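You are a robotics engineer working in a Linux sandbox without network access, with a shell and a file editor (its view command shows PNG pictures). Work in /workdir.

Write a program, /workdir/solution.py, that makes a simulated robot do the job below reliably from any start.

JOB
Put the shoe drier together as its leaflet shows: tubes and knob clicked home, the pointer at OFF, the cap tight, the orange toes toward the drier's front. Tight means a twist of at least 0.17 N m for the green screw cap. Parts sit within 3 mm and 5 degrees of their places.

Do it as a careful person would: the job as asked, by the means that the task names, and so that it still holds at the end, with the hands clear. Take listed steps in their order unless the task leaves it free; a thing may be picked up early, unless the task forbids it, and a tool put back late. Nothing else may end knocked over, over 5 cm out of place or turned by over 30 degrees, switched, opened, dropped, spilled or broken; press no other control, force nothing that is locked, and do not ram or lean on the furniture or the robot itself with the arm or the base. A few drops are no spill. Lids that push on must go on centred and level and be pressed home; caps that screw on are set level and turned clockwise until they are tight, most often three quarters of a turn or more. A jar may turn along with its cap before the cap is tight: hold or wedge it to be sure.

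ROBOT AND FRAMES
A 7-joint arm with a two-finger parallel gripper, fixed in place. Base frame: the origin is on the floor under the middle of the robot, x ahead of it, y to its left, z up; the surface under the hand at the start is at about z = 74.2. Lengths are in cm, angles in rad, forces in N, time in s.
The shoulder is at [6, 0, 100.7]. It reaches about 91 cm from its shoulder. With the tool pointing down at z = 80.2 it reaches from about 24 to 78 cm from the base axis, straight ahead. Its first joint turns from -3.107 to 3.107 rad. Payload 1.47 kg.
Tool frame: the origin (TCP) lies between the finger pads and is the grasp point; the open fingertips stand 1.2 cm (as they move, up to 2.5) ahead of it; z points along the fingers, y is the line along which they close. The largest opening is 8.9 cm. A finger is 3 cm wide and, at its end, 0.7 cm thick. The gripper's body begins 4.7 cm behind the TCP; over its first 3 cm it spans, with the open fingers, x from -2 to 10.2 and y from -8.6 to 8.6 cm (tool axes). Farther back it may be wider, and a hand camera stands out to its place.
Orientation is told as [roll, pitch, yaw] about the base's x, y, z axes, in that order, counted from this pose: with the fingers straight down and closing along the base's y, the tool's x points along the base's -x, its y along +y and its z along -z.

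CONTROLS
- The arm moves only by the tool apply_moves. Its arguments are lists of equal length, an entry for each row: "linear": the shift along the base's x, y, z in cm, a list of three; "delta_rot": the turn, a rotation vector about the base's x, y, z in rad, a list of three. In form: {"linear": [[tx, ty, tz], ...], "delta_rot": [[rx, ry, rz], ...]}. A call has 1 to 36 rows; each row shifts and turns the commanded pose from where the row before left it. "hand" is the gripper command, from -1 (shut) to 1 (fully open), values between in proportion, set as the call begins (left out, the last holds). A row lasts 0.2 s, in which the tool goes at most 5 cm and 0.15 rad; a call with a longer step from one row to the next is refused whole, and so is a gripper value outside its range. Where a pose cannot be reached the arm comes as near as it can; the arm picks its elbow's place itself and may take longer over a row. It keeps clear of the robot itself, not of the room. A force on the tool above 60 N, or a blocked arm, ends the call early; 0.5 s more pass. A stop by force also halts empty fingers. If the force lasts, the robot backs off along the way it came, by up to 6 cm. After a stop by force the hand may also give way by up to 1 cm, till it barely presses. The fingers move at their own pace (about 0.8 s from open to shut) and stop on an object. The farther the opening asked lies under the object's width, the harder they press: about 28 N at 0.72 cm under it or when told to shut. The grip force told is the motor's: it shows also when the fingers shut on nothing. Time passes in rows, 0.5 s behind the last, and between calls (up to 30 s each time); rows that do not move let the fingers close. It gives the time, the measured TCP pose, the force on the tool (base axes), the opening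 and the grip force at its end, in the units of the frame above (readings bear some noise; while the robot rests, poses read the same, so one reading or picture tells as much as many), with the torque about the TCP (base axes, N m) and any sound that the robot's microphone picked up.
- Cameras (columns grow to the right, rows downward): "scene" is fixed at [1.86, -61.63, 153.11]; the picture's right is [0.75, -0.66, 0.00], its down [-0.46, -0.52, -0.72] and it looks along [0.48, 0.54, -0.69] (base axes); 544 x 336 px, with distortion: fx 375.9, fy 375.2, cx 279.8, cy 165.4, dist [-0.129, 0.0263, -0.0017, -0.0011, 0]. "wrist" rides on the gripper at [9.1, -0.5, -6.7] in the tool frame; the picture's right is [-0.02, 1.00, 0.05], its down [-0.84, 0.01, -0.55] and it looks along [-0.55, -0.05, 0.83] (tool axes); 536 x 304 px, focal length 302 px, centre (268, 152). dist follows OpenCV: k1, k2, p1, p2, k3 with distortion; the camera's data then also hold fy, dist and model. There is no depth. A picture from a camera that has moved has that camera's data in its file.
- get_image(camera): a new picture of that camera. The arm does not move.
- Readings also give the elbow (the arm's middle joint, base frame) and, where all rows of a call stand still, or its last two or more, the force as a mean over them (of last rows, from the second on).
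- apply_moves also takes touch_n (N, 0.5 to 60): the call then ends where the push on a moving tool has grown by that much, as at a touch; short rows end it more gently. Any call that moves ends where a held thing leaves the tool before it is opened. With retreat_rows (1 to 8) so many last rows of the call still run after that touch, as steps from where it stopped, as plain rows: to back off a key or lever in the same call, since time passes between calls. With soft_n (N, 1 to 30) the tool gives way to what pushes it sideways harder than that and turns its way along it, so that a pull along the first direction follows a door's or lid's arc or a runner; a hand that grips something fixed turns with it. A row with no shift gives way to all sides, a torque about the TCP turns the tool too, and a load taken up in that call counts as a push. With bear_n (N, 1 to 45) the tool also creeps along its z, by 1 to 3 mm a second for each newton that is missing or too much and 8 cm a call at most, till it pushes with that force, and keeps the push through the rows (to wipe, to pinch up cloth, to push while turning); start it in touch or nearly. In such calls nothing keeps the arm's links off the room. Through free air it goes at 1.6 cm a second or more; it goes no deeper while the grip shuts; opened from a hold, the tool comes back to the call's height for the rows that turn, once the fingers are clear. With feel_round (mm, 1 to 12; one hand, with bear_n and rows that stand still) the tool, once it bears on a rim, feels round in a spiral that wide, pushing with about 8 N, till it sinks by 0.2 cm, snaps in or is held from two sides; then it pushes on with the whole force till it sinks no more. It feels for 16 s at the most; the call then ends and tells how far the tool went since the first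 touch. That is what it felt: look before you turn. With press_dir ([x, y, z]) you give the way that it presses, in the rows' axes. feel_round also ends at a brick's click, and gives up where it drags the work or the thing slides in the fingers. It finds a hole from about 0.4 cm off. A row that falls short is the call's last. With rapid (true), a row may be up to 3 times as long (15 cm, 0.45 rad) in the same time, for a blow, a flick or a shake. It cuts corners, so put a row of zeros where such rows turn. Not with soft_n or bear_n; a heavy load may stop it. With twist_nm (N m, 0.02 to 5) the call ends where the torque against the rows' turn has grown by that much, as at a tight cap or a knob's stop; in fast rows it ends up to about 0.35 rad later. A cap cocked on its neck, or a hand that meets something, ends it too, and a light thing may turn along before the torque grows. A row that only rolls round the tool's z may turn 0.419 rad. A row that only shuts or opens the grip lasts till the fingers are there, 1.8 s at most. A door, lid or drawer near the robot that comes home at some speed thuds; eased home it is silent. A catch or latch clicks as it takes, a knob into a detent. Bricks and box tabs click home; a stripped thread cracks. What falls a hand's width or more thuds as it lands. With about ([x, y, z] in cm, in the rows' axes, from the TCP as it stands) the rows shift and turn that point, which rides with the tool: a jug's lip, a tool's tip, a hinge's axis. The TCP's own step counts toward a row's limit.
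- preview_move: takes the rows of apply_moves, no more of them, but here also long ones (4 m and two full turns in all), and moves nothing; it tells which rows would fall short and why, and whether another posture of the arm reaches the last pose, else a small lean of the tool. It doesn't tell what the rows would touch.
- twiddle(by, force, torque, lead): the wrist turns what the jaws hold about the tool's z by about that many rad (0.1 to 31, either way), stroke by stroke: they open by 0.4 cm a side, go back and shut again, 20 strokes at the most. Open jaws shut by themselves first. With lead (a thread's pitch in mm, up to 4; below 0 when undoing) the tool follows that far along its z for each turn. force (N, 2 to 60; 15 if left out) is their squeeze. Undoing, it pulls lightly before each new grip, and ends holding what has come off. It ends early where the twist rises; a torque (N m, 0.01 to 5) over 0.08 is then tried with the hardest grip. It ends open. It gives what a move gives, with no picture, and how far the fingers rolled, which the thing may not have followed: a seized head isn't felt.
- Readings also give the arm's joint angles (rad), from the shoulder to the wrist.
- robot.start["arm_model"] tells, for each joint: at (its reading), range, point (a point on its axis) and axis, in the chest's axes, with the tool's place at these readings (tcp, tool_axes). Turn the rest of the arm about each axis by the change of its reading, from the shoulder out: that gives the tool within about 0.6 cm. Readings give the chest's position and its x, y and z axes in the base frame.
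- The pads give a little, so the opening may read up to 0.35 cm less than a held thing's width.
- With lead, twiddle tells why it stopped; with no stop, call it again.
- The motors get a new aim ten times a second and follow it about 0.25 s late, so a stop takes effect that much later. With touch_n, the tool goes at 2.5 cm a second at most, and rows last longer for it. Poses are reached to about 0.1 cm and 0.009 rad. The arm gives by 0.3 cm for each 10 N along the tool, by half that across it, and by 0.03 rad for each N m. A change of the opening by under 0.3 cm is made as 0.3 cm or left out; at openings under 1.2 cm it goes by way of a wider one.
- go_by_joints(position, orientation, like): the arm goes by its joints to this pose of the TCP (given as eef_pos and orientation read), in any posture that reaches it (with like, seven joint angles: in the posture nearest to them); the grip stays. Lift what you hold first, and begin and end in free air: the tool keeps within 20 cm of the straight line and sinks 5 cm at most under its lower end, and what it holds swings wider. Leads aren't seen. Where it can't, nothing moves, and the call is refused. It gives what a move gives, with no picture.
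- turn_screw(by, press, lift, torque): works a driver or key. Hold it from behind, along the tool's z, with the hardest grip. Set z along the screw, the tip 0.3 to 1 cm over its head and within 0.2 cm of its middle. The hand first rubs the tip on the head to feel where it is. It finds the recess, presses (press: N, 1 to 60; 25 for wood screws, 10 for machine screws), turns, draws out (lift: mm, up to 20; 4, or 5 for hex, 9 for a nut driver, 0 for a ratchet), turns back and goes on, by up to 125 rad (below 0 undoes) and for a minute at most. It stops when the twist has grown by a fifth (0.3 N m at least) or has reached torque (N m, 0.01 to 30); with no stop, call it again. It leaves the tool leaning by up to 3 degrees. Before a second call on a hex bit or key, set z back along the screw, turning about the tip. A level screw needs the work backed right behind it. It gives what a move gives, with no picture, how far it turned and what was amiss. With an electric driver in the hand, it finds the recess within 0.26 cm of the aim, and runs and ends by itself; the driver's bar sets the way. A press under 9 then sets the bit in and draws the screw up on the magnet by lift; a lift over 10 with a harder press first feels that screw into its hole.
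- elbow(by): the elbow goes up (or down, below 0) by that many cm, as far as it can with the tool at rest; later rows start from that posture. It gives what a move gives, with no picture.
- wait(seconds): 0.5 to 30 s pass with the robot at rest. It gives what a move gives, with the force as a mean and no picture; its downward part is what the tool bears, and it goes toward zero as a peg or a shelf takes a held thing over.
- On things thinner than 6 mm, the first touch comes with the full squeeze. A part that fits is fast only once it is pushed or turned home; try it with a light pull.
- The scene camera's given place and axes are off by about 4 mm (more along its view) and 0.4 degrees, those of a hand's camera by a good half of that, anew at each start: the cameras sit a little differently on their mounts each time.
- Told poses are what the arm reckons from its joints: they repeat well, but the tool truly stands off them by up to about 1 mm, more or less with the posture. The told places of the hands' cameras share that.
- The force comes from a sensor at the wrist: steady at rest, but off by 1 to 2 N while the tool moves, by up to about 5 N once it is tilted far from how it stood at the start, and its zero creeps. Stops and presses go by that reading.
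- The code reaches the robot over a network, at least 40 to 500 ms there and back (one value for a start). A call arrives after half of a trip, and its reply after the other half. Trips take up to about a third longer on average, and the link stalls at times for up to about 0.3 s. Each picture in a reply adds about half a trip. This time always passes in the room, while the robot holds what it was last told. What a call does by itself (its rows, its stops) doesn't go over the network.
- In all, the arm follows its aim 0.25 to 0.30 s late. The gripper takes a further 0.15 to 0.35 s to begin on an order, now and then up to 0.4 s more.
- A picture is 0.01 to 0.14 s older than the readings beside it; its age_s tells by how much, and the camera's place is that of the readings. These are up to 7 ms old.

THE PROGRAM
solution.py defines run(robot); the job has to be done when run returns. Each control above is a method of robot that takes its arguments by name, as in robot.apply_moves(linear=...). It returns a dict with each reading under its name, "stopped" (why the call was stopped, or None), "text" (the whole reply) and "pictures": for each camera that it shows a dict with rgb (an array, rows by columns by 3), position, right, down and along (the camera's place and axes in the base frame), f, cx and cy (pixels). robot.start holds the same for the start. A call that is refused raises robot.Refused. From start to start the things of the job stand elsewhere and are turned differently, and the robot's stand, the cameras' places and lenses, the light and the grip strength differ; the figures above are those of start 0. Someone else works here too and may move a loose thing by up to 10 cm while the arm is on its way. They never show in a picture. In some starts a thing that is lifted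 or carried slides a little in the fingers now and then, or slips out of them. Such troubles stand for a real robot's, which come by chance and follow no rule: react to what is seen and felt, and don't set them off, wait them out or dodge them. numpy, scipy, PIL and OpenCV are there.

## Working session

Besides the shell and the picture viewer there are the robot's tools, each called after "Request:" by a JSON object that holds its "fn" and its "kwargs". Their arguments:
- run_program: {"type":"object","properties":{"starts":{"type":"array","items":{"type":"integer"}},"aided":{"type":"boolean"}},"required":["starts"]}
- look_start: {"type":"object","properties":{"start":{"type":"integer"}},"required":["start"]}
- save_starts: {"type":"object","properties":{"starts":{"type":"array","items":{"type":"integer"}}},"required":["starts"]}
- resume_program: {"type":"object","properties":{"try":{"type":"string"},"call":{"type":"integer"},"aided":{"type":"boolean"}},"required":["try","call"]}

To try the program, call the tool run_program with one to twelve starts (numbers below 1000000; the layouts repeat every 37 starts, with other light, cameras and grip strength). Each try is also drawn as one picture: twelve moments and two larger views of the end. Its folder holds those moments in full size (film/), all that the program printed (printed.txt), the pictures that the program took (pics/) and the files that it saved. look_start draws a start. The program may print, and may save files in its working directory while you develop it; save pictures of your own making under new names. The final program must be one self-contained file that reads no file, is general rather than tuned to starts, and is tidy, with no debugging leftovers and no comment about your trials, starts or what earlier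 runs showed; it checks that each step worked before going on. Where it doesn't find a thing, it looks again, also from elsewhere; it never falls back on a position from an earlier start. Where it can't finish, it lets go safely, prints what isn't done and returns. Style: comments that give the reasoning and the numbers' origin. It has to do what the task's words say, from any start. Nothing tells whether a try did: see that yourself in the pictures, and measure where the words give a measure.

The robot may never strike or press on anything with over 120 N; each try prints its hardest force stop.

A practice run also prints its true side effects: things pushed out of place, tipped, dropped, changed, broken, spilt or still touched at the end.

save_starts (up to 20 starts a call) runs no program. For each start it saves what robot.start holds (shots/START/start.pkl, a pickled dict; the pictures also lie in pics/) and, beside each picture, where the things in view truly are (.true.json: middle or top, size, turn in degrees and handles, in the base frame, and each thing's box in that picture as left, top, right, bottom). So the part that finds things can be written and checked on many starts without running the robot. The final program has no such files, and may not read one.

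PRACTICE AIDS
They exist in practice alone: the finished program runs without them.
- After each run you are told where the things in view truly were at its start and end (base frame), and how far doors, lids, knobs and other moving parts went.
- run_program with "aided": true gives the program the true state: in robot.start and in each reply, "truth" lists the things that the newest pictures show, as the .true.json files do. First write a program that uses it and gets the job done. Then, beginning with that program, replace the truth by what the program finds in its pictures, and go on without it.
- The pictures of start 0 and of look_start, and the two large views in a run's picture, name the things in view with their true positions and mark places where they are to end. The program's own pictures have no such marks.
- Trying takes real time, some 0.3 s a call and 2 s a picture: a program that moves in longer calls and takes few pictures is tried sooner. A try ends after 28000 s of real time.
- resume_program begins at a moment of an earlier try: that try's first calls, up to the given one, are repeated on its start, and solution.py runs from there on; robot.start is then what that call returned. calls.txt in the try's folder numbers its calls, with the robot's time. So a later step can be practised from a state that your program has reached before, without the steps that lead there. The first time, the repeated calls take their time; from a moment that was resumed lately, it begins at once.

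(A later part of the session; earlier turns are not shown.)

View /workdir/v/a.png

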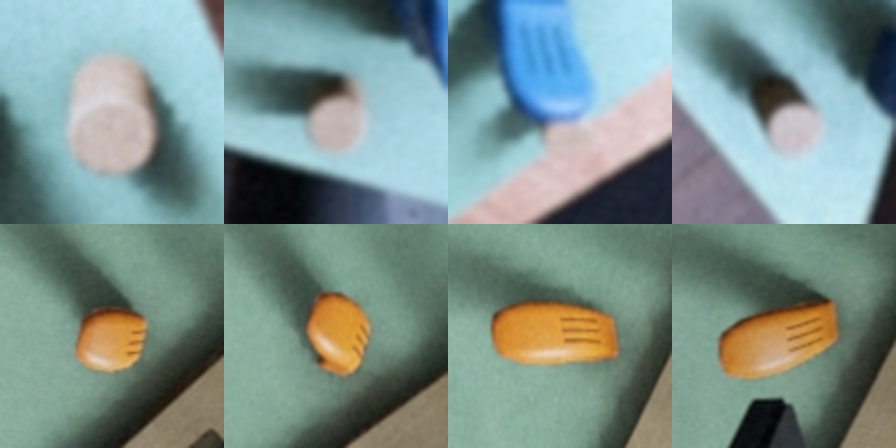

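```bash
cd /workdir && ls && wc -l src/*.py && cat build.sh && cat src/00* 2>/dev/null; cat src/10_geometry.py src/20_shapes.py src/30_armmodel.py
```

```text
b1.py
b2.py
ba.py
base9.pkl
build.sh
dev.py
dv.py
ed.py
exp1.py
kin0.py
lay.py
lf.py
lf2.py
lib0.py
mont.py
nt.sh
pics
pk.py
prog.py
runs
sh1.py
shots
shp.py
solution.py
src
st.py
start0
survey_collect.py
t1.py
t10.py
t11.py
t12.py
t13.py
t14.py
t15.py
t16.py
t17.py
t18.py
t19.py
t2.py
t3.py
t4.py
t5.py
t6.py
t7.py
t8.py
t9.py
tab.py
v
    96 src/10_geometry.py
   186 src/20_shapes.py
   136 src/30_armmodel.py
   292 src/40_views.py
   216 src/50_finding.py
   115 src/60_arm.py
   252 src/70_bench.py
   136 src/80_grasps.py
    86 src/85_survey.py
   301 src/88_hand.py
   174 src/90_job.py
  1990 total
#!/bin/bash
cd /workdir; cat src/*.py > prog.py; cp prog.py solution.py
if [ "$1" = dev ]; then cat dev.py >> solution.py; fi
import itertools
import math
import re
from collections import namedtuple

import cv2
import numpy as np
from scipy import ndimage
from scipy.spatial import ConvexHull, cKDTree
from scipy.spatial.transform import Rotation

cv2.setNumThreads(1)  # processor time passes in the room, so idle worker threads only cost


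class Trouble(Exception):
    """A step did not work; the text says what was seen or felt."""


# ---------------------------------------------------------------------------------------------
# Geometry (cm, rad)
# ---------------------------------------------------------------------------------------------

UP = np.array([0.0, 0.0, 1.0])
TOOL_DOWN = np.diag([-1.0, 1.0, -1.0])  # the tool's axes at roll = pitch = yaw = 0


def rot_z(angle):
    c, s = math.cos(angle), math.sin(angle)
    return np.array([[c, -s, 0.0], [s, c, 0.0], [0.0, 0.0, 1.0]])


def rot_y(angle):
    c, s = math.cos(angle), math.sin(angle)
    return np.array([[c, 0.0, s], [0.0, 1.0, 0.0], [-s, 0.0, c]])


def rot(vector):
    return cv2.Rodrigues(np.asarray(vector, float))[0]


def rot_vector(matrix):
    return Rotation.from_matrix(matrix).as_rotvec()


def norm(v):
    return np.linalg.norm(v, axis=-1)


def unit(v):
    return v / np.maximum(norm(v), 1e-9)[..., None]


def wrap(angle):
    return (angle + math.pi) % (2 * math.pi) - math.pi


class Pose:
    """A rigid frame: the columns of R are its axes, t is its origin."""

    def __init__(self, R, t):
        self.R, self.t = np.asarray(R, float), np.asarray(t, float)

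    def __matmul__(self, other):
        return Pose(self.R @ other.R, self.R @ other.t + self.t)

    def __call__(self, points):
        return np.asarray(points) @ self.R.T + self.t

    def local(self, points):
        return (np.asarray(points) - self.t) @ self.R

    def inverse(self):
        return Pose(self.R.T, -self.t @ self.R)

    def shifted(self, by):
        return Pose(self.R, self.t + by)

    def raised(self, by):
        return self.shifted(by * UP)

    def backed(self, by):
        return self.shifted(-by * self.R[:, 2])

    def turned(self, vector, pivot):
        turn = rot(vector)
        return Pose(turn @ self.R, turn @ (self.t - pivot) + pivot)

    @property
    def yaw(self):
        return math.atan2(self.R[1, 0], self.R[0, 0])

    @property
    def tilt(self):
        return math.acos(min(1.0, max(-1.0, self.R[2, 2])))


# ---------------------------------------------------------------------------------------------
# The kit. All sizes were measured in hand-camera pictures and hold for scale 1; the whole kit
# is a few percent larger or smaller together, and that one factor is measured on the base.
# ---------------------------------------------------------------------------------------------

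# The base's frame lies in the middle of its top face; -y is the front (the printed side).
BASE_HALF, BASE_CORNER, BASE_HEIGHT = (12.02, 7.01), 1.63, 6.0
FRONT_SOCKETS = [(-9.2, -3.0), (9.2, -3.0)]
BACK_SOCKETS = [(-5.6, 4.0), (5.6, 4.0)]
SOCKET_HALF, SOCKET_CORNER = (1.70, 1.30), 0.45
SLOT, SLOT_HALF = (0.0, 4.0), (0.59, 2.29)
NECK, NECK_BORE, NECK_RADIUS, NECK_HEIGHT = (-2.9, -3.2), 1.3, 1.7, 0.8
SHAFT, SHAFT_HEIGHT = (2.9, -3.2), 1.1
INSERT_TOP, POCKET_FLOOR = 2.0, 0.8  # the packing inserts, over the table
SPIGOT = 1.6                         # length of a tube's narrow upper end, which takes a nozzle


def tube_sections(length):
    step = length - SPIGOT
    return [(0, 1.6, 1.2, 0, 0.4), (0.2, 1.7, 1.3, 0, 0.5), (step, 1.7, 1.3, 0, 0.5), (step + 0.01, 1.38, 0.98, 0, 0.33),
            (length - 0.2, 1.38, 0.98, 0, 0.33), (length, 1.28, 0.88, 0, 0.23)]


def round_sections(*rings):
    return [(z, r, r, 0, r) for z, r in rings]


# Each part is a stack of rounded rectangles (height, half x, half y, shift in y, corner radius)
# over the middle of its foot. The orange toe points along -y, the knob's pointer along +y.
SECTIONS = {
    "cedar": round_sections((0, 1.29), (3.45, 1.29), (3.6, 1.17)),
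    "filter": [(0, 0.55, 2.3, 0, 0.03), (4.4, 0.55, 2.3, 0, 0.03),
               (4.41, 0.52, 1.31, 0, 0.1), (6.07, 0.52, 1.31, 0, 0.1)],
    "knob": round_sections((0, 1.56), (1.77, 1.45)),
    "cap": round_sections((0, 2.14), (2.65, 2.14), (2.8, 2.0)),
    "short tube": tube_sections(9.0),
    "long tube": tube_sections(14.0),
    "blue nozzle": [(0, 1.85, 1.45, 0, 0.6), (1.9, 1.85, 1.46, 0, 0.6), (3.0, 1.96, 0.78, 0, 0.55),
                    (5.46, 2.11, 0.67, 0, 0.55), (7.0, 1.81, 0.58, 0, 0.5), (7.75, 1.1, 0.47, 0, 0.3)],
    "orange nozzle": [(0, 1.85, 1.46, 0, 0.6), (1.93, 1.82, 1.48, 0, 0.55), (4.22, 2.01, 1.43, -0.34, 1.0),
                      (5.98, 2.24, 1.16, -1.25, 0.92), (7.4, 2.1, 0.91, -2.39, 0.72),
                      (8.27, 1.54, 0.54, -3.44, 0.53)],
}
COLOUR = {"cedar": "wood", "filter": "grey", "knob": "dark", "cap": "green", "short tube": "dark",
          "long tube": "dark", "blue nozzle": "blue", "orange nozzle": "orange"}
ROUND = ("cedar", "knob", "cap")
SNAPPING = ("knob", "short tube", "long tube")

# The leaflet's steps, in its order. The heights are those of the part's foot over the base's top: where it
# stands if set down a little off its seat (the cap: on the cedar block), where it meets the seat's mouth,
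# where it stops when merely set in, and where it is when it is home.
Step = namedtuple("Step", "name place rim mouth stop home")
STEPS = ([Step("cedar", NECK, NECK_HEIGHT, NECK_HEIGHT, -1.4, -1.4), Step("filter", SLOT, 0.0, 0.0, -4.0, -4.0),
          Step("knob", SHAFT, SHAFT_HEIGHT, SHAFT_HEIGHT, 0.2, 0.05), Step("cap", NECK, 2.2, NECK_HEIGHT, 0.48, 0.0)]
         + [Step("short tube", place, 0.0, 0.0, -2.25, -2.4) for place in FRONT_SOCKETS]
         + [Step("long tube", place, 0.0, 0.0, -2.25, -2.4) for place in BACK_SOCKETS]
         + [Step("blue nozzle", place, 6.6, 6.6, 5.0, 5.0) for place in FRONT_SOCKETS]
         + [Step("orange nozzle", place, 11.6, 11.6, 10.0, 10.0) for place in BACK_SOCKETS])


def rounded_rectangle(half_x, half_y, radius, per_corner=4):
    """Its outline, counter-clockwise."""
    radius = min(radius, half_x - 1e-3, half_y - 1e-3)
    arc = np.linspace(0, math.pi / 2, per_corner)
    return np.concatenate([
        np.c_[sx * (half_x - radius) + radius * np.cos(arc + i * math.pi / 2),
              sy * (half_y - radius) + radius * np.sin(arc + i * math.pi / 2)]
        for i, (sx, sy) in enumerate([(1, 1), (-1, 1), (-1, -1), (1, -1)])])


def along_segments(starts, ends, lengths, spacing):
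    """Evenly spread points on a set of segments, with each one's direction."""
    total = np.cumsum(lengths)
    at = np.arange(spacing / 2, total[-1], spacing)
    k = np.searchsorted(total, at)
    part = 1 - (total[k] - at) / lengths[k]
    return starts[k] + part[:, None] * (ends - starts)[k], unit(ends - starts)[k]


def rim(centre, z, half, radius, spacing=0.25):
    """Points and directions round a level rounded rectangle."""
    corners = rounded_rectangle(*half, radius, 8) + centre
    corners = np.c_[corners, np.full(len(corners), z)]
    following = np.roll(corners, -1, 0)
    return along_segments(corners, following, norm(following - corners), spacing)


class Solid:
    """A closed triangle mesh through a stack of sections."""

    def __init__(self, sections, scale=1.0, per_corner=4, colour="pale"):
        self.sections, self.colour = np.array(sections, float) * scale, colour
        n = 4 * per_corner
        self.rings = np.array([np.c_[rounded_rectangle(hx, hy, r, per_corner) + [0, y], np.full(n, z)]
                               for z, hx, hy, y, r in self.sections])
        self.vertices = self.rings.reshape(-1, 3)
        self.height = self.sections[-1, 0]
        top = len(self.vertices) - n
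        faces = []
        for low, i in itertools.product(range(0, top, n), range(n)):
            a, b = low + i, low + (i + 1) % n
            faces += [(a, b, b + n), (a, b + n, a + n)]
        for i in range(1, n - 1):
            faces += [(0, i + 1, i), (top, top + i, top + i + 1)]
        owner = {(f[i], f[(i + 1) % 3]): k for k, f in enumerate(faces) for i in range(3)}
        self.faces = np.array(faces)
        self.edges = np.array([(a, b, k, owner[b, a]) for (a, b), k in owner.items()])
        self.skin = np.concatenate([rim((0, y), z, (hx, hy), r, 0.6)[0] for z, hx, hy, y, r in self.slices(0.6)])
        self.middle = self.skin.mean(0)
        self.box = np.array([[self.vertices.min(0), self.vertices.max(0)]])

    def slices(self, spacing):
        levels = self.sections[:, 0]
        z = np.linspace(levels[0], levels[-1], 2 + int((levels[-1] - levels[0]) / spacing))
        return np.array([np.interp(z, levels, column) for column in self.sections.T]).T

    def paint(self, mask, pixels):
        """Fills the silhouette in, given the vertices' pixels: each storey of the stack is convex."""
        rings = np.round(np.clip(pixels, -4000, 4000) * 16).astype(np.int32).reshape(len(self.rings), -1, 2)
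        for low, high in zip(rings, rings[1:]):
            cv2.fillConvexPoly(mask, cv2.convexHull(np.r_[low, high]), 1, cv2.LINE_8, 4)

    def outline(self, view, pose, count):
        """About `count` points of the silhouette in a view, and their directions (own frame)."""
        px = view.project(pose(self.vertices))
        a, b = (px[self.faces[:, i]] - px[self.faces[:, 0]] for i in (1, 2))
        facing = a[:, 0] * b[:, 1] < a[:, 1] * b[:, 0]
        first, second = self.edges[facing[self.edges[:, 2]] & ~facing[self.edges[:, 3]], :2].T
        lengths = norm(px[second] - px[first]) + 1e-9
        points, directions = along_segments(self.vertices[first], self.vertices[second], lengths,
                                            lengths.sum() / count)
        # Folds that lie inside the silhouette are dropped: just outside them is still the part.
        low, zoom = px.min(0), 190 / np.ptp(px, axis=0).max()
        mask = np.zeros((200, 200), np.uint8)
        self.paint(mask, (px - low) * zoom + 5)
        at, outward = view.project_edges(pose, points, directions)
        column, row = np.round((at - low) * zoom + 5 + 2 * outward).astype(int).clip(0, 199).T
        outer = mask[row, column] == 0
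        return points[outer], directions[outer]


class Kind(Solid):
    """One kind of part, at this start's scale, less the lowest `hidden` cm."""

    def __init__(self, name, scale, hidden=0.0):
        sections = np.array(SECTIONS[name])
        cut = [np.interp(hidden, sections[:, 0], column) for column in sections.T]
        super().__init__([cut, *sections[sections[:, 0] > hidden]], scale, 8 if name in ROUND else 4, COLOUR[name])
        self.name, self.round = name, name in ROUND
        self.two_way = name not in ("knob", "orange nozzle")  # also right when turned by half a turn

    def rests(self):
        """The poses in which it can lie on a level face, with its middle over the origin; upright first."""
        planes = ConvexHull(self.vertices - self.middle).equations
        downs = [-UP]
        for plane in sorted(planes, key=lambda p: -p[3]):
            down = plane[:3]
            stable = (planes[:, :3] @ (-plane[3] * down) + planes[:, 3]).max() < 1e-3
            twins = np.linspace(0, 2 * math.pi, 24 if self.round else 2 if self.two_way else 1, endpoint=False)
            if stable and all(rot_z(turn) @ down @ known < 0.9 for known in downs for turn in twins):
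                downs.append(down)
        poses = []
        for down in downs:
            axis = np.cross(down, -UP)
            turn = rot(unit(axis + [1e-6, 0, 0]) * math.atan2(norm(axis), -down[2]))
            poses.append(Pose(turn, -np.r_[(turn @ self.middle)[:2], (self.vertices @ turn[2]).min()]))
        return poses


def base_rims():
    """The base's sharp edges: points, directions, and +1 where it is brighter outside the rim."""
    rims = [(rim(c, 0, SOCKET_HALF, SOCKET_CORNER), 1) for c in FRONT_SOCKETS + BACK_SOCKETS]
    rims += [(rim(SLOT, 0, SLOT_HALF, 0.02), 1), (rim(NECK, NECK_HEIGHT, (NECK_BORE,) * 2, NECK_BORE), 1),
             (rim(NECK, NECK_HEIGHT, (NECK_RADIUS,) * 2, NECK_RADIUS), -1)]
    return (np.concatenate([r[0] for r, _ in rims]), np.concatenate([r[1] for r, _ in rims]),
            np.concatenate([np.full(len(r[0]), sign) for r, sign in rims]))


BASE_RIMS = base_rims()
# The body stands on low feet, and its edges are rounded: (height, by how much it is narrower there).
BASE_SECTIONS = [(z, BASE_HALF[0] - less, BASE_HALF[1] - less, 0, BASE_CORNER - less)
                 for z, less in [(-5.6, 0.12), (-5.5, 0), (-0.37, 0), (-0.11, 0.11), (0, 0.36)]]
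# The leaflet is an A3 board that leans back by 0.5 rad, over the middle of its lower edge.
LEAFLET = Solid([(0, 21.1, 0.15, 0.15, 0.05), (26.2, 21.1, 0.15, 14.45, 0.05)])


# ---------------------------------------------------------------------------------------------
# The arm and the hand, for planning. Link lengths are those of robot.start["arm_model"] with
# all joints turned back to zero.
# ---------------------------------------------------------------------------------------------

SHOULDER = np.array([6.0, 0.0, 100.7])
UPPER_ARM, FOREARM = np.array([5.25, 0.0, 29.3]), np.array([-7.75, 0.0, 34.25])
WRIST_TO_TCP = np.array([-7.6, 0.0, 24.68])
FLANGE = np.diag([-1.0, -1.0, 1.0])
LONGEST_REACH = 64.2  # shoulder to wrist; fully stretched it is 64.9
JOINT_LOW = np.array([-2.95, -1.9, -2.95, 0.1, -2.95, -1.5, -2.95])  # 0.1 rad inside the ranges
JOINT_HIGH = np.array([2.95, 1.9, 2.95, 2.95, 2.95, 2.6, 2.95])
POLE, POLE_BERTH = np.array([-10.0, 19.0]), 13.0  # the elbow keeps this far from the pole on the robot's stand
SWINGS = (0.0, 0.3, -0.3, 0.6, -0.6)  # swinging the elbow aside closes the gap in the last joint's range
FULL_OPENING = 8.9


def azimuth(point):
    return math.atan2(point[1] - SHOULDER[1], point[0] - SHOULDER[0])


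def radius(point):
    return math.hypot(point[0] - SHOULDER[0], point[1] - SHOULDER[1])


def hand_yaw(tool):
    return math.atan2(-tool.R[0, 1], tool.R[1, 1])


def polar(distance, angle, z):
    return np.array([SHOULDER[0] + distance * math.cos(angle), distance * math.sin(angle), z])


def forward(joints):
    """The tool's pose, and the places of the elbow and the wrist."""
    upper = rot_z(joints[0]) @ rot_y(joints[1]) @ rot_z(joints[2])
    fore = upper @ rot_y(joints[3])
    hand = fore @ rot_z(joints[4]) @ rot_y(joints[5])
    elbow = SHOULDER + upper @ UPPER_ARM
    wrist = elbow + fore @ FOREARM
    return Pose(hand @ rot_z(joints[6]) @ FLANGE, wrist + hand @ WRIST_TO_TCP), elbow, wrist


def posture(tool, swing=0.0):
    """Joint angles for a tool pose with the elbow `swing` rad off its highest place, or None."""
    l1, l2 = math.hypot(*UPPER_ARM), math.hypot(*FOREARM)
    straight = math.atan2(UPPER_ARM[0], UPPER_ARM[2]) - math.atan2(FOREARM[0], FOREARM[2])
    z = tool.R[:, 2]
    on_axis = tool.t - WRIST_TO_TCP[2] * z - SHOULDER
    fore_axis = np.array([on_axis[0], on_axis[1], 0.0])
    # The wrist lies beside the tool's axis, on the side that the forearm comes from: iterate.
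    for _ in range(6):
        side = fore_axis - (fore_axis @ z) * z
        wrist = on_axis + WRIST_TO_TCP[0] * side / max(math.hypot(*side), 1e-9)
        reach = math.hypot(*wrist)
        j4 = straight + math.acos(min(1.0, max(-1.0, (reach ** 2 - l1 ** 2 - l2 ** 2) / (2 * l1 * l2))))
        folded = UPPER_ARM + rot_y(j4) @ FOREARM
        j1 = math.atan2(wrist[1], wrist[0])
        j2, j3 = math.acos(wrist[2] / reach) - math.atan2(folded[0], folded[2]), 0.0
        upper = rot_z(j1) @ rot_y(j2)
        if swing:
            upper = rot(wrist / reach * swing) @ upper
        fore = upper @ rot_y(j4)
        fore_axis = fore[:, 2]
    if reach > LONGEST_REACH or norm((SHOULDER + upper @ UPPER_ARM)[:2] - POLE) < POLE_BERTH:
        return None
    if swing:
        s = -1.0 if upper[2, 0] > 0 else 1.0
        j1, j2 = math.atan2(s * upper[1, 2], s * upper[0, 2]), s * math.acos(upper[2, 2])
        j3 = math.atan2(s * upper[2, 1], -s * upper[2, 0])
    rest = fore.T @ tool.R @ FLANGE
    joints = np.array([j1, j2, j3, j4, math.atan2(rest[1, 2], rest[0, 2]), math.acos(min(1.0, rest[2, 2])),
                       math.atan2(rest[2, 1], -rest[2, 0])])
    # A nearly straight wrist is singular: small moves would spin joints 5 and 7.
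    if joints[5] < 0.3 or (joints < JOINT_LOW).any() or (joints > JOINT_HIGH).any():
        return None
    return joints


def any_posture(tool):
    return next((joints for joints in (posture(tool, swing) for swing in SWINGS) if joints is not None), None)


def within_reach(tool):
    """The pose, moved toward the middle of the arm's range as far as needed, and its joints; or None."""
    inward = rot_z(azimuth(tool.t))[:, 0] * (-1 if radius(tool.t) > 42 else 1)
    for shift in range(0, 32, 2):
        joints = any_posture(tool.shifted(shift * inward))
        if joints is not None:
            return tool.shifted(shift * inward), joints
    return None


def tip_ahead(opening):
    """The fingertips swing on 5.5 cm links: 1.2 cm ahead of the TCP when open, up to 2.5 cm."""
    return math.sqrt(5.5 ** 2 - (3.55 - (FULL_OPENING - opening) / 2) ** 2) - 3.0


def finger_boxes(opening):
    """Low and high corners (tool frame) of boxes round each finger, which thickens toward its links."""
    tip, y = tip_ahead(opening), opening / 2
    one = np.array([[(-1.5, y, tip - 1.5), (1.5, y + 0.85, tip)],
                    [(-1.6, y, tip - 3.8), (1.6, y + 1.4, tip - 1.5)],
                    [(-1.6, y + 0.2, tip - 5.0), (1.6, y + 2.6, tip - 3.8)],
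                    [(-1.6, y + 0.3, -7.7), (1.6, y + 4.15, tip - 5.0)]])
    return np.r_[one, np.sort(one * [1, -1, 1], axis=1)]


# Palm, gripper housing with its plug, wrist, hand camera and the camera's rod (tool frame).
BODY_BOXES = np.array([[(-2.1, -5.0, -7.7), (2.1, 5.0, -4.7)], [(-4.0, -6.5, -15.0), (4.0, 6.5, -7.7)],
                       [(-6.0, -2.0, -15.0), (-4.0, 2.0, -10.0)], [(-5.0, -5.0, -29.0), (5.0, 5.0, -15.0)],
                       [(7.5, -2.0, -10.0), (12.0, 2.0, -5.6)], [(4.0, -1.0, -15.0), (9.0, 1.0, -9.0)]])


CORNER_PICKS = np.array(list(itertools.product((0, 1), repeat=3)))


def box_corners(boxes):
    return boxes[:, CORNER_PICKS, np.arange(3)].reshape(-1, 3)


def segment_distance(points, a, b):
    part = np.clip((points - a) @ (b - a) / ((b - a) @ (b - a)), 0, 1)
    return norm(points - a - part[:, None] * (b - a))


def box_distance(points, boxes):
    """Distance from each point to the nearest box, negative inside."""
    beyond = np.abs(points[:, None] - boxes.mean(1)) - (boxes[:, 1] - boxes[:, 0]) / 2
    return (norm(np.maximum(beyond, 0)) + np.minimum(beyond.max(2), 0)).min(1)


def tool_pose(reading):
    return Pose(Rotation.from_euler("xyz", reading["orientation"]).as_matrix() @ TOOL_DOWN, reading["eef_pos"])
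```

```bash
cd /workdir && cat src/40_views.py src/50_finding.py
```

```text
# ---------------------------------------------------------------------------------------------
# Pictures, and fitting known shapes to their edges
# ---------------------------------------------------------------------------------------------

class Lens:
    """What is learnt about a camera at this start: the error of its told place, and its colour cast."""

    def __init__(self):
        self.error = np.zeros(6)  # shift and turn, in the camera's own axes
        self.gain = np.ones(3, np.float32)


def sample(image, pixels, mode=cv2.INTER_LINEAR):
    """The image's values at a two-dimensional array of pixel positions."""
    return cv2.remap(image, pixels.astype(np.float32), None, mode)


def ramp(x, zero, one):
    return np.clip((x - zero) / (one - zero), 0, 1)


def colour_maps(rgb):
    """How much (0 to 1) each pixel of a white-balanced picture looks like each material.

    The logarithms of red / green and blue / green hardly change with shade or exposure. Typical values:
    blue (-0.65, 0.5), green (-0.7, -0.4), orange (0.6, -0.7), cedar and cardboard (0.2, -0.25),
    the mat (-0.22, -0.1), dark plastic (-0.03, 0.07).
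    """
    soft = cv2.GaussianBlur(rgb, (0, 0), 0.7) + 8  # the offset calms the grain in black areas
    red, blue = np.log(soft[..., 0] / soft[..., 1]), np.log(soft[..., 2] / soft[..., 1])
    light = soft.mean(2) / soft.mean()
    warm, green = 0.6 * red - 0.8 * blue, -0.85 * red - 0.52 * blue
    grey = ramp(np.hypot(red + 0.02, blue - 0.07), 0.3, 0.2) * ramp(warm, 0.12, 0.04) * ramp(green, 0.15, 0.08)
    return {
        "blue": ramp(0.6 * blue - 0.8 * red, 0.28, 0.48) * ramp(blue, 0.1, 0.2) * ramp(red, -0.1, -0.2),
        "green": ramp(green, 0.36, 0.52) * ramp(blue, -0.1, -0.2) * ramp(red, -0.15, -0.3),
        "orange": ramp(warm, 0.38, 0.58) * ramp(red, 0.18, 0.3) * ramp(blue, -0.2, -0.3),
        "wood": (ramp(warm, 0.06, 0.16) * ramp(warm, 0.8, 0.6) * ramp(red, 0.0, 0.08) * ramp(blue, 0.0, -0.06)
                 * ramp(blue + 1.3 * red, -0.38, -0.25)),
        "dark": np.maximum(grey * ramp(light, 1.15, 0.8), ramp(light, 0.3, 0.2)),
        "grey": np.maximum(grey, ramp(light, 0.3, 0.2)),
        "mat": ramp(green, 0.06, 0.12) * ramp(green, 0.55, 0.45) * ramp(blue, 0.16, 0.08) * ramp(red, 0.0, -0.06),
        "pale": ramp(np.hypot(red, blue), 0.25, 0.18) * ramp(light, 0.45, 0.6),
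    }


def camera_pose(picture):
    return Pose(np.array([picture["right"], picture["down"], picture["along"]]).T, picture["position"])


class View:
    """One picture, with the tool's pose and opening if it is the hand camera's."""

    def __init__(self, picture, lens, tool=None, opening=None):
        self.raw, self.lens, self.tool = picture["rgb"], lens, tool
        self.rgb = self.raw.astype(np.float32)
        self.grey = self.rgb.mean(2)
        self.faintest = 2 + 2.5 * np.median(norm(np.diff(self.rgb, axis=1)))  # a weaker edge may be mere grain
        self.told, self.f = camera_pose(picture), picture["f"]
        self.centre = np.array([picture["cx"], picture["cy"]]) - 0.5  # pixel centres are whole numbers
        self.distortion = picture.get("dist")
        self.colours = {}
        self.correct()
        self.clear = np.zeros(self.grey.shape, np.uint8)  # 1 where neither border nor finger is in the way
        self.clear[3:-3, 3:-3] = 1
        if tool is not None:
            for box in finger_boxes(opening)[[0, 1, 2, 4, 5, 6]]:
                corners = box_corners(box[None] + [[-0.15], [0.15]])
                cv2.fillConvexPoly(self.clear, cv2.convexHull(self.project(tool(corners)).astype(np.int32)), 0)

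    def correct(self):
        """Takes over what is now known about the lens."""
        self.camera = self.told @ Pose(rot(self.lens.error[3:]), self.lens.error[:3])
        self.colours = {}

    def project(self, points):
        local = self.camera.local(points)
        flat = local[..., :2] / np.maximum(local[..., 2:], 0.5)
        if self.distortion is not None:
            r2 = np.minimum((flat ** 2).sum(-1, keepdims=True), 1.5)
            flat = flat * (1 + self.distortion[0] * r2 + self.distortion[1] * r2 ** 2)
        return flat * self.f + self.centre

    def project_edges(self, pose, points, directions):
        """Pixels of edge points, and the unit normals that point out of the outline."""
        at = self.project(pose(points))
        tangent = unit(self.project(pose(points + 0.01 * directions)) - at)
        return at, np.c_[-tangent[:, 1], tangent[:, 0]]

    def on_level(self, pixels, z):
        """Where the pixels' rays meet the height z."""
        rays = np.c_[(pixels - self.centre) / self.f, np.ones(len(pixels))] @ self.camera.R.T
        return self.camera.t + rays * ((z - self.camera.t[2]) / np.minimum(rays[:, 2], -1e-3))[:, None]

    def shows(self, pixels, mask=None):
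        mask = self.clear if mask is None else mask
        column = np.clip(np.round(pixels[..., 0]), 0, mask.shape[1] - 1).astype(int)
        row = np.clip(np.round(pixels[..., 1]), 0, mask.shape[0] - 1).astype(int)
        return mask[row, column] > 0

    def without(self, solids):
        """The clear pixels that none of these (solid, pose) covers or borders on."""
        covered = np.zeros_like(self.clear)
        for solid, pose in solids:
            if self.camera.local(pose(solid.middle))[2] > 1:
                solid.paint(covered, self.project(pose(solid.vertices)))
        return self.clear & (1 - cv2.dilate(covered, np.ones((7, 7), np.uint8)))

    def colour(self, name):
        if not self.colours:
            self.colours = {name: image.astype(np.float32)
                            for name, image in colour_maps(self.rgb * self.lens.gain).items()}
        return self.colours[name]


def find_edges(image, at, normals, reach, sign, least):
    """Searches along each normal for a step of at least `least` per pixel. `sign` tells whether a
    one-channel image rises or falls there. Gives the offsets (sub-pixel) and where one was found."""
    steps = np.arange(-reach - 1, reach + 1.01, 0.25)
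    profile = sample(image, at[:, None] + steps[:, None] * normals[:, None], cv2.INTER_CUBIC)
    slope = profile[:, 4:] - profile[:, :-4]
    slope = norm(slope) if slope.ndim == 3 else slope * np.reshape(sign, (-1, 1))
    before, here, after, steps = slope[:, :-2], slope[:, 1:-1], slope[:, 2:], steps[3:-3]
    peak = (here >= before) & (here > after) & (here > least)
    best = np.arange(len(at)), np.argmax(peak * np.sqrt(np.abs(here)) * np.exp(-0.5 * (steps / reach) ** 2), 1)
    bend = np.minimum(before[best] - 2 * here[best] + after[best], -1e-6)
    return steps[best[1]] + 0.125 * np.clip((before[best] - after[best]) / bend, -1, 1), peak[best]


# One view's evidence: points of the model (its own frame), the pixels at which their edges were
# found, the edges' normals, and how many points were looked for.
Matches = namedtuple("Matches", "view points pixels normals sought")
Fit = namedtuple("Fit", "pose growth support count spread")
EDGE_NOISE = 1.0  # px; more than one edge point's own noise, since neighbours err together
POSTURE_NOISE = np.array([0.03] * 3 + [0.0007] * 3)  # how the told pose's error differs between views


def match_edges(view, pose, points, directions, mask, image, reach, sign, least):
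    at, normals = view.project_edges(pose, points, directions)
    seen = view.shows(at, mask)
    if not seen.any():
        return None
    points, at, normals = points[seen], at[seen], normals[seen]
    offset, found = find_edges(image, at, normals, reach, sign[seen] if np.ndim(sign) else sign, least)
    return Matches(view, points[found], (at + offset[:, None] * normals)[found], normals[found], len(at))


def fit_pose(start, views, match, reaches, freedom, frame=None, calibrate=False):
    """Moves a model until its edges lie on the pictures' edges (robust Gauss-Newton).

    match(view, pose, growth, reach) gives a view's Matches. `freedom` holds the expected errors of
    `start`: three shifts and three turns in the axes of `frame` (level, at the model's origin, if left
    out). With `calibrate`, the model's size and the error of the camera's mount are fitted as well.
    """
    frame = frame or Pose(np.eye(3), start.t)
    lens = views[0].lens
    size = 13 if calibrate else 6
    prior = np.diag(1 / np.maximum(np.r_[freedom, 0.1, [0.2] * 3, [0.004] * 3][:size], 1e-5) ** 2)
    wobble = np.diag(1 / (POSTURE_NOISE * (1 if len(views) > 1 else 1e-3)) ** 2)
    x = np.r_[np.zeros(7), lens.error]

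    def placed():
        return start.turned(frame.R @ x[3:6], frame.t).shifted(frame.R @ x[:3])

    for reach in reaches:
        grown = 1 + x[6]
        evidence = [m for m in (match(view, placed(), grown, reach) for view in views) if m]
        for _ in range(3):
            pose, hessian, gradient, close = placed(), prior.copy(), prior @ x[:size], 0
            for view, points, pixels, normals, _ in evidence:
                world = pose(points * (1 + x[6]) / grown)
                local = view.camera.local(world)
                miss = ((view.project(world) - pixels) * normals).sum(1)
                # How the miss changes as the point moves, in the camera's axes and in the room's.
                pull = view.f / local[:, 2:] * np.c_[normals, -(normals * local[:, :2]).sum(1) / local[:, 2]]
                push = pull @ view.camera.R.T
                by_camera = -np.c_[pull, np.cross(local, pull)]
                by_model = np.c_[push @ frame.R, np.cross(world - frame(x[:3]), push) @ frame.R,
                                 (push * (world - pose.t)).sum(1), by_camera][:, :size]
                weight = 1 / (1 + (miss / (0.3 * reach)) ** 2)[:, None] / EDGE_NOISE ** 2
                # Each view's own small pose error is solved for and taken out (Schur complement).
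                mixed = by_model.T @ (weight * by_camera)
                relief = mixed @ np.linalg.inv(by_camera.T @ (weight * by_camera) + wobble)
                hessian += by_model.T @ (weight * by_model) - relief @ mixed.T
                gradient += (weight * by_model).T @ miss - relief @ ((weight * by_camera).T @ miss)
                close += (np.abs(miss) < 1.2).sum()
            x[:size] -= np.linalg.solve(hessian, gradient)
            if calibrate:
                lens.error = x[7:].copy()
                for view in views:
                    view.correct()
    sought = sum(m.sought for m in evidence)
    return Fit(placed(), 1 + x[6], close / max(sought, 1), close, np.sqrt(np.diag(np.linalg.inv(hessian)))[:6])


class Grid:
    """A level raster over part of the room; rows run along y, columns along x."""

    def __init__(self, low, high, cell):
        self.low, self.cell = np.asarray(low, float)[:2], cell
        self.x, self.y = np.meshgrid(np.arange(low[0], high[0], cell), np.arange(low[1], high[1], cell))

    def pixels(self, view, z):
        return view.project(np.dstack([self.x, self.y, np.full_like(self.x, z)]))

    def value(self, image, point):
        column, row = np.round((point[:2] - self.low) / self.cell).astype(int)
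        return image[np.clip(row, 0, image.shape[0] - 1), np.clip(column, 0, image.shape[1] - 1)]

    def point(self, row, column, z):
        return np.r_[self.low + self.cell * np.array([column, row]), z]


def spot_base(view, grid, z, scales, yaws):
    """Best match (score, pose, scale) of the base's top, white with dark holes, in one view."""
    pixels = grid.pixels(view, z)
    whiteness = cv2.GaussianBlur(view.rgb.min(2), (0, 0), 0.8)
    plan = np.where(view.shows(pixels), sample(whiteness, pixels), whiteness.mean()).astype(np.float32)
    # A faint pattern keeps the normalised match from blowing up where the picture is blank.
    plan += 12 * (np.indices(plan.shape).sum(0) % 2).astype(np.float32)
    half = int(16.5 / grid.cell)
    best = (-1.0, None, None)
    for scale, yaw in itertools.product(scales, yaws):
        def patch(*outlines):
            image = np.zeros((2 * half + 1,) * 2, np.float32)
            for outline in outlines:
                corners = outline * scale @ rot_z(yaw)[:2, :2].T / grid.cell + half
                cv2.fillConvexPoly(image, np.round(corners * 16).astype(np.int32), 1, cv2.LINE_8, 4)
            return image

        def mean(weights, image=plan):
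            return cv2.filter2D(image, -1, weights / weights.sum(), borderType=cv2.BORDER_REPLICATE)

        holes = [patch(rounded_rectangle(1.3, 0.9, 0.3) + c) for c in FRONT_SOCKETS + BACK_SOCKETS]
        marks = patch(*[rounded_rectangle(2.2, 1.8, 0.3) + c for c in FRONT_SOCKETS + BACK_SOCKETS],
                      rounded_rectangle(1.1, 2.8, 0.1) + SLOT, rounded_rectangle(2.4, 2.4, 2.4) + NECK,
                      rounded_rectangle(1.8, 1.8, 1.8) + SHAFT)
        face = patch(rounded_rectangle(11.2, 6.2, 1.5)) * (1 - marks)
        around = patch(rounded_rectangle(13.6, 8.6, 3)) - patch(rounded_rectangle(12.4, 7.4, 2))
        white = mean(face)
        uneven = np.sqrt(np.maximum(mean(face, plan ** 2) - white ** 2, 0))
        score = (white - 0.65 * mean(sum(holes)) - 0.35 * mean(around) - uneven) / (white + 20)
        row, column = np.unravel_index(score.argmax(), score.shape)
        if score[row, column] > best[0]:
            best = (score[row, column], Pose(rot_z(yaw), grid.point(row, column, z)), scale)
    return best


def part_matcher(kind, covers=(), count=120):
    """Matches a part's silhouette: by its colour from afar, then by any sharp edge."""
    masks = {}

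    def match(view, pose, _, reach):
        if view not in masks:
            distance = norm(pose(kind.middle) - view.camera.t)
            masks[view] = view.without([(solid, at) for solid, at in covers
                                        if norm(at(solid.middle) - view.camera.t) < distance])
        points, directions = kind.outline(view, pose, count)
        if reach > 2:
            return match_edges(view, pose, points, directions, masks[view], view.colour(kind.colour), reach, -1, 0.1)
        return match_edges(view, pose, points, directions, masks[view], view.rgb, reach, 1, view.faintest)

    return match


def base_matcher(scale, fitted=(), covers=()):
    """Matches the rims on the base's top, its outline and the `fitted` (kind, pose in the base's frame),
    leaving out what `covers` (solid, pose) hide."""
    body, known = Solid(BASE_SECTIONS, scale, 6), {}

    def match(view, pose, growth, reach):
        if view not in known:
            placed = [(kind, pose @ at) for kind, at in fitted]
            known[view] = (view.without([*covers, *placed]),
                           [part_matcher(part[0], [*covers, *(other for other in placed if other is not part)], 50)
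                            for part in placed])
        mask, matchers = known[view]
        points, directions, signs = BASE_RIMS
        border, along = body.outline(view, pose, 200)
        found = [match_edges(view, pose, points * scale * growth, directions, mask, view.grey, reach, signs, 5),
                 match_edges(view, pose, border * growth, along, mask, view.rgb, reach, 1, view.faintest)]
        for (_, at), matcher in zip(fitted, matchers):
            matches = matcher(view, pose @ at, 1, reach)
            found.append(matches and matches._replace(points=at(matches.points)))
        if not any(found):
            return None
        _, points, pixels, normals, sought = zip(*filter(None, found))
        return Matches(view, np.concatenate(points), np.concatenate(pixels), np.concatenate(normals), sum(sought))

    return match


# ---------------------------------------------------------------------------------------------
# Finding the parts, and what else stands on the table
# ---------------------------------------------------------------------------------------------

Sighting = namedtuple("Sighting", "score kind pose")
CONFIRMED = 0.6  # share of a large model's edges that show; over 0.75 at the right pose, under 0.45 elsewhere
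TALLEST = 30.0   # cm; the leaflet stands 27 high and a detergent bottle 28


def balance(views, base, scale):
    """Takes the blank strip along the middle of the base's top as white."""
    strip = base(scale * np.array([(x, y, 0) for x in range(-10, 11) for y in (0.3, 1.2)]))
    whites = [np.median(sample(view.rgb, view.project(strip)[None])[0], axis=0)
              for view in views if view.shows(view.project(strip)).mean() > 0.8]
    views[0].lens.gain = np.median([white.mean() / white for white in whites], axis=0).astype(np.float32)
    for view in views:
        view.correct()


def stencil(kind, pose, view):
    """The silhouette and a 4 px band round it, as two small masks, with the place of their corner."""
    pixels = view.project(pose(kind.vertices)).clip(-200, 800)
    corner = np.floor(pixels.min(0)) - 6
    inside = np.zeros((np.ptp(pixels, axis=0)[::-1] + 14).astype(int), np.uint8)
    kind.paint(inside, pixels - corner)
    band = cv2.dilate(inside, cv2.getStructuringElement(cv2.MORPH_ELLIPSE, (9, 9))) - inside
    return inside.astype(np.float32), band.astype(np.float32), corner


def colour_match(kind, pose, views, shifts=np.zeros((1, 3))):
    """For each shift of the pose: how much more of the part's colour lies inside its silhouette than
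    round it, as a mean over the views."""
    total, weight = np.zeros(len(shifts)), np.full(len(shifts), 1e-6)
    middle = pose(kind.middle)
    for view in views:
        inside, band, corner = stencil(kind, pose, view)
        moves = view.project(middle + shifts) - view.project(middle)
        low = np.floor(moves.min(0))
        size = (inside.shape[::-1] + moves.max(0) - low + 2).astype(int)
        crop = np.c_[np.eye(2), -(corner + low)]
        clear = cv2.warpAffine(view.clear, crop, tuple(size)).astype(np.float32)
        colour = cv2.warpAffine(view.colour(kind.colour), crop, tuple(size)) * clear
        (filled, seen), (spilt, seen_round) = (
            [sample(cv2.matchTemplate(image, mask / mask.sum(), cv2.TM_CCORR), (moves - low)[None])[0]
             for image in (colour, clear)] for mask in (inside, band))
        total += seen ** 2 * (filled / np.maximum(seen, 0.05) - spilt / np.maximum(seen_round, 0.05))
        weight += seen ** 2
    return total / np.maximum(weight, 0.6 * min(2, len(views)))


def best_views(views, point, most=5):
    """The views that show a point and its surroundings, the most direct ones first."""
    around = point + 1.5 * np.array([(1, 0, 0), (-1, 0, 0), (0, 1, 0), (0, -1, 0), (0, 0, 1)])
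    showing = [view for view in views if view.shows(view.project(around)).sum() >= 4]
    return sorted(showing, key=lambda view: norm(view.camera.local(point)[:2] * [1, 1.5]))[:most]


def settle(kind, pose, views, freedom, covers=(), reaches=(6, 4, 3, 2, 1.5)):
    """Fits a part to the views; the score (0 to 1) counts its colour and its edges alike."""
    frame = Pose(np.eye(3), pose(kind.middle))
    fit = fit_pose(pose, views, part_matcher(kind, covers), reaches, freedom, frame)
    return Sighting((colour_match(kind, fit.pose, views)[0] + fit.support) / 2, kind, fit.pose)


def colour_plan(views, colour, grid, z):
    """The mean of a colour over the views, at the height z, and the number of views that show each cell."""
    total, count = np.zeros(grid.x.shape, np.float32), np.zeros(grid.x.shape, np.float32)
    for view in views:
        pixels = grid.pixels(view, z)
        seen = view.shows(pixels)
        total += seen * sample(view.colour(colour), pixels)
        count += seen
    return total / np.maximum(count, min(2, len(views))), count


def colour_spots(views, colour, grid, levels, most):
    """Places where the views agree on a part-sized patch of a colour, the clearest first."""
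    spots = []
    for z in levels:
        plan = colour_plan(views, colour, grid, z)[0] ** 2
        patch = cv2.GaussianBlur(plan, (0, 0), 0.7 / grid.cell) - cv2.GaussianBlur(plan, (0, 0), 2.5 / grid.cell)
        peaks = (patch == ndimage.maximum_filter(patch, int(4 / grid.cell))) & (patch > 0.1)
        spots += [(patch[row, column], grid.point(row, column, z)) for row, column in np.argwhere(peaks)]
    chosen = []
    for _, spot in sorted(spots, key=lambda s: -s[0]):
        if len(chosen) < most and all(norm((spot - other)[:2]) > 2 for other in chosen):
            chosen.append(spot)
    return chosen


def examine(kind, spot, views, floor, fallen, covers):
    """The best Sighting of a part on this floor near a spot: upright or, if `fallen`, any way up."""
    views = best_views(views, spot)
    if len(views) < 2:  # a single view cannot tell a part from its picture on the leaflet
        return Sighting(0.0, kind, None)
    spread = max(2.0, 0.4 * kind.height) if fallen else 2.0
    steps = np.linspace(-spread, spread, 2 * int(spread / 0.3) + 1)
    shifts = np.array(list(itertools.product(steps, steps, [0])))
    guesses = []
    for rest in kind.rests() if fallen else kind.rests()[:1]:
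        on_end = abs(rest.R[2, 2]) > 0.99
        turn = 1 if on_end and kind.round else 180 if on_end and kind.two_way else 360
        tries = []
        for yaw in np.radians(np.arange(0, turn, 10 if fallen else 20)):
            pose = Pose(rot_z(yaw), np.r_[spot[:2], floor]) @ rest
            scores = colour_match(kind, pose, views, shifts)
            tries.append((scores.max(), pose.shifted(shifts[scores.argmax()])))
        tries.sort(key=lambda t: -t[0])
        # The best yaw, and the best one well apart from it: the ends of a part are easily confused.
        guesses += tries[:1] + [t for t in tries if norm(rot_vector(t[1].R @ tries[0][1].R.T)) > 1][:1]
    best = max(score for score, _ in guesses)
    freedom = (1, 1, 0.5, 0.15, 0.15, 0.3) if fallen else (1, 1, 0.05, 0, 0, 0.3)
    fits = [settle(kind, pose, views, freedom, covers) for score, pose in guesses if score > max(0.25, best - 0.12)]
    return max(fits, key=lambda s: s.score, default=Sighting(0.0, kind, None))


def pointer_turn(knob, pose, views):
    """By how much the knob is turned from this pose, going by the white line on its top; None if none shows."""
    top = knob.sections[-1, 1]
    x, y = np.meshgrid(*[np.linspace(-top, top, 81)] * 2)
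    face = pose(np.dstack([x, y, np.full_like(x, knob.height)]))
    views = [view for view in views if view.shows(view.project(face)).mean() > 0.6]
    if not views:
        return None
    light = np.mean([sample(view.grey, view.project(face), cv2.INTER_CUBIC) for view in views], axis=0)
    light = (light - np.median(light[np.hypot(x, y) < 0.8 * top])) * (np.hypot(x, y) < 0.85 * top)
    peak = np.unravel_index(np.argmax(light * (np.hypot(x, y) < 0.65 * top)), light.shape)
    if light[peak] < 20:
        return None
    labels = ndimage.label(light > 0.5 * light[peak])[0]
    line = np.c_[x[labels == labels[peak]], y[labels == labels[peak]]]
    # The line's own direction does not depend on where exactly the knob's middle is taken to be.
    along = np.linalg.svd(line - line.mean(0), full_matrices=False)[2][0]
    along *= np.sign(along @ line.mean(0))
    return math.atan2(-along[0], along[1])


def with_pointer(kind, pose, views):
    """The pose, turned so that a knob's pointer lies where it is seen."""
    turn = pointer_turn(kind, pose, views) if kind.name == "knob" else None
    return Pose(pose.R @ rot_z(turn or 0.0), pose.t)


def disc(radius_cells):
    return cv2.getStructuringElement(cv2.MORPH_ELLIPSE, (2 * round(radius_cells) + 1,) * 2)


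def cardboard_plan(views, grid, z):
    """The cells that lie on a wide sheet of cardboard: the packing inserts, with what stands in them."""
    plan = (colour_plan(views, "wood", grid, z)[0] > 0.55).astype(np.uint8)
    plan = cv2.morphologyEx(plan, cv2.MORPH_OPEN, disc(0.5 / grid.cell))
    _, labels, stats, _ = cv2.connectedComponentsWithStats(plan, connectivity=4)
    sheets = np.zeros_like(plan)
    for label in np.flatnonzero(stats[1:, cv2.CC_STAT_AREA] * grid.cell ** 2 > 100) + 1:
        sheet = cv2.morphologyEx((labels == label).astype(np.uint8), cv2.MORPH_CLOSE, disc(6 / grid.cell))
        sheets |= cv2.morphologyEx(sheet, cv2.MORPH_OPEN, disc(3 / grid.cell))
    return sheets


def find_leaflet(views, grid, table):
    """The leaflet's pose, or None. Its foot is first looked for as a pale notch of its width in the mat."""
    plan = colour_plan(views, "pale", grid, table)[0] - colour_plan(views, "mat", grid, table)[0]
    cells = np.dstack(np.meshgrid(*[np.arange(-28, 28.1, grid.cell)] * 2))
    guesses = []
    for yaw in np.radians(range(-180, 1, 3)):  # it faces the robot
        across, behind = (cells @ rot_z(yaw)[:2, :2]).transpose(2, 0, 1)
        beyond = np.maximum(np.abs(across) - LEAFLET.sections[0, 1], -behind)
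        inside, around = (behind < 8) & (beyond < 0), (behind < 8) & (beyond >= 0) & (beyond < 3)
        score = cv2.filter2D(plan, -1, inside / inside.sum() - around / around.sum())
        for row, column in np.argwhere((score == ndimage.maximum_filter(score, 21)) & (score > 0.6)):
            guesses.append((score[row, column], Pose(rot_z(yaw), grid.point(row, column, table))))
    tried = []
    for _, guess in sorted(guesses, key=lambda g: -g[0]):
        if len(tried) < 8 and all(norm(guess.t - other.t) > 4 for other in tried):
            tried.append(guess)
            fit = fit_pose(guess, views, part_matcher(LEAFLET), (14, 10, 6, 4, 2, 1.5), (3, 3, 0, 0, 0, 0.05))
            if fit.support > CONFIRMED and fit.count > 100:
                return fit.pose
    return None


def strangeness(view):
    """For each pixel: -1 on wide blank ground, about 0 on what merely has the ground's colours, else +1."""
    grey = cv2.GaussianBlur(view.grey, (0, 0), 1.2)
    blank = cv2.morphologyEx(grey, cv2.MORPH_GRADIENT, disc(2)) < 0.1 * grey + 3
    coloured, pale = np.maximum(view.colour("mat"), view.colour("wood")) > 0.5, view.colour("pale") > 0.5
    # The stone top is as pale as the leaflet, but its blank patches are wider than any on the leaflet.
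    ground = (cv2.dilate(cv2.erode(np.uint8(blank & coloured), disc(8)), disc(11)) & coloured
              | cv2.dilate(cv2.erode(np.uint8(blank & pale), disc(24)), disc(30)) & pale)
    return np.select([ground > 0, coloured | pale & blank], [-1, -0.15], 1).astype(np.float32)


def skyline(views, grid, table, known):
    """For each cell, up to what height over the table something unknown may stand there.

    A view that sees the ground through a place votes for its being free, one that sees something
    strange votes against, and one that sees a known thing all but abstains. Things stand on the table,
    so the votes are added up from there, and the column ends where their sum is greatest.
    """
    heights = np.arange(0, TALLEST, 2.0)
    votes, seen = (np.zeros((len(heights), *grid.x.shape), np.float32) for _ in range(2))
    for view in views:
        vote = np.where(view.without(known), strangeness(view), np.float32(-0.15)) * view.clear
        for level, height in enumerate(heights):
            pixels = grid.pixels(view, table + height)
            votes[level] += sample(vote, pixels)
            seen[level] += view.shows(pixels)
    total = ndimage.uniform_filter(votes + 0.02 * (seen == 0), (1, 3, 3)).cumsum(0)  # unseen counts as taken
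    # Between the robot and the mat's edge the views show only the robot's own stand.
    mat = cv2.erode(np.uint8(colour_plan(views, "mat", grid, table)[0] > 0.6), disc(2))
    if mat.any():
        cv2.fillConvexPoly(mat, cv2.convexHull(cv2.findNonZero(mat)), 1)
    taken = (total.max(0) > 0.2) & ((mat > 0) | (np.hypot(grid.x - SHOULDER[0], grid.y) > 38))
    return ndimage.grey_opening(np.where(taken, heights[total.argmax(0)] + 1, 0), size=(3, 3))
```

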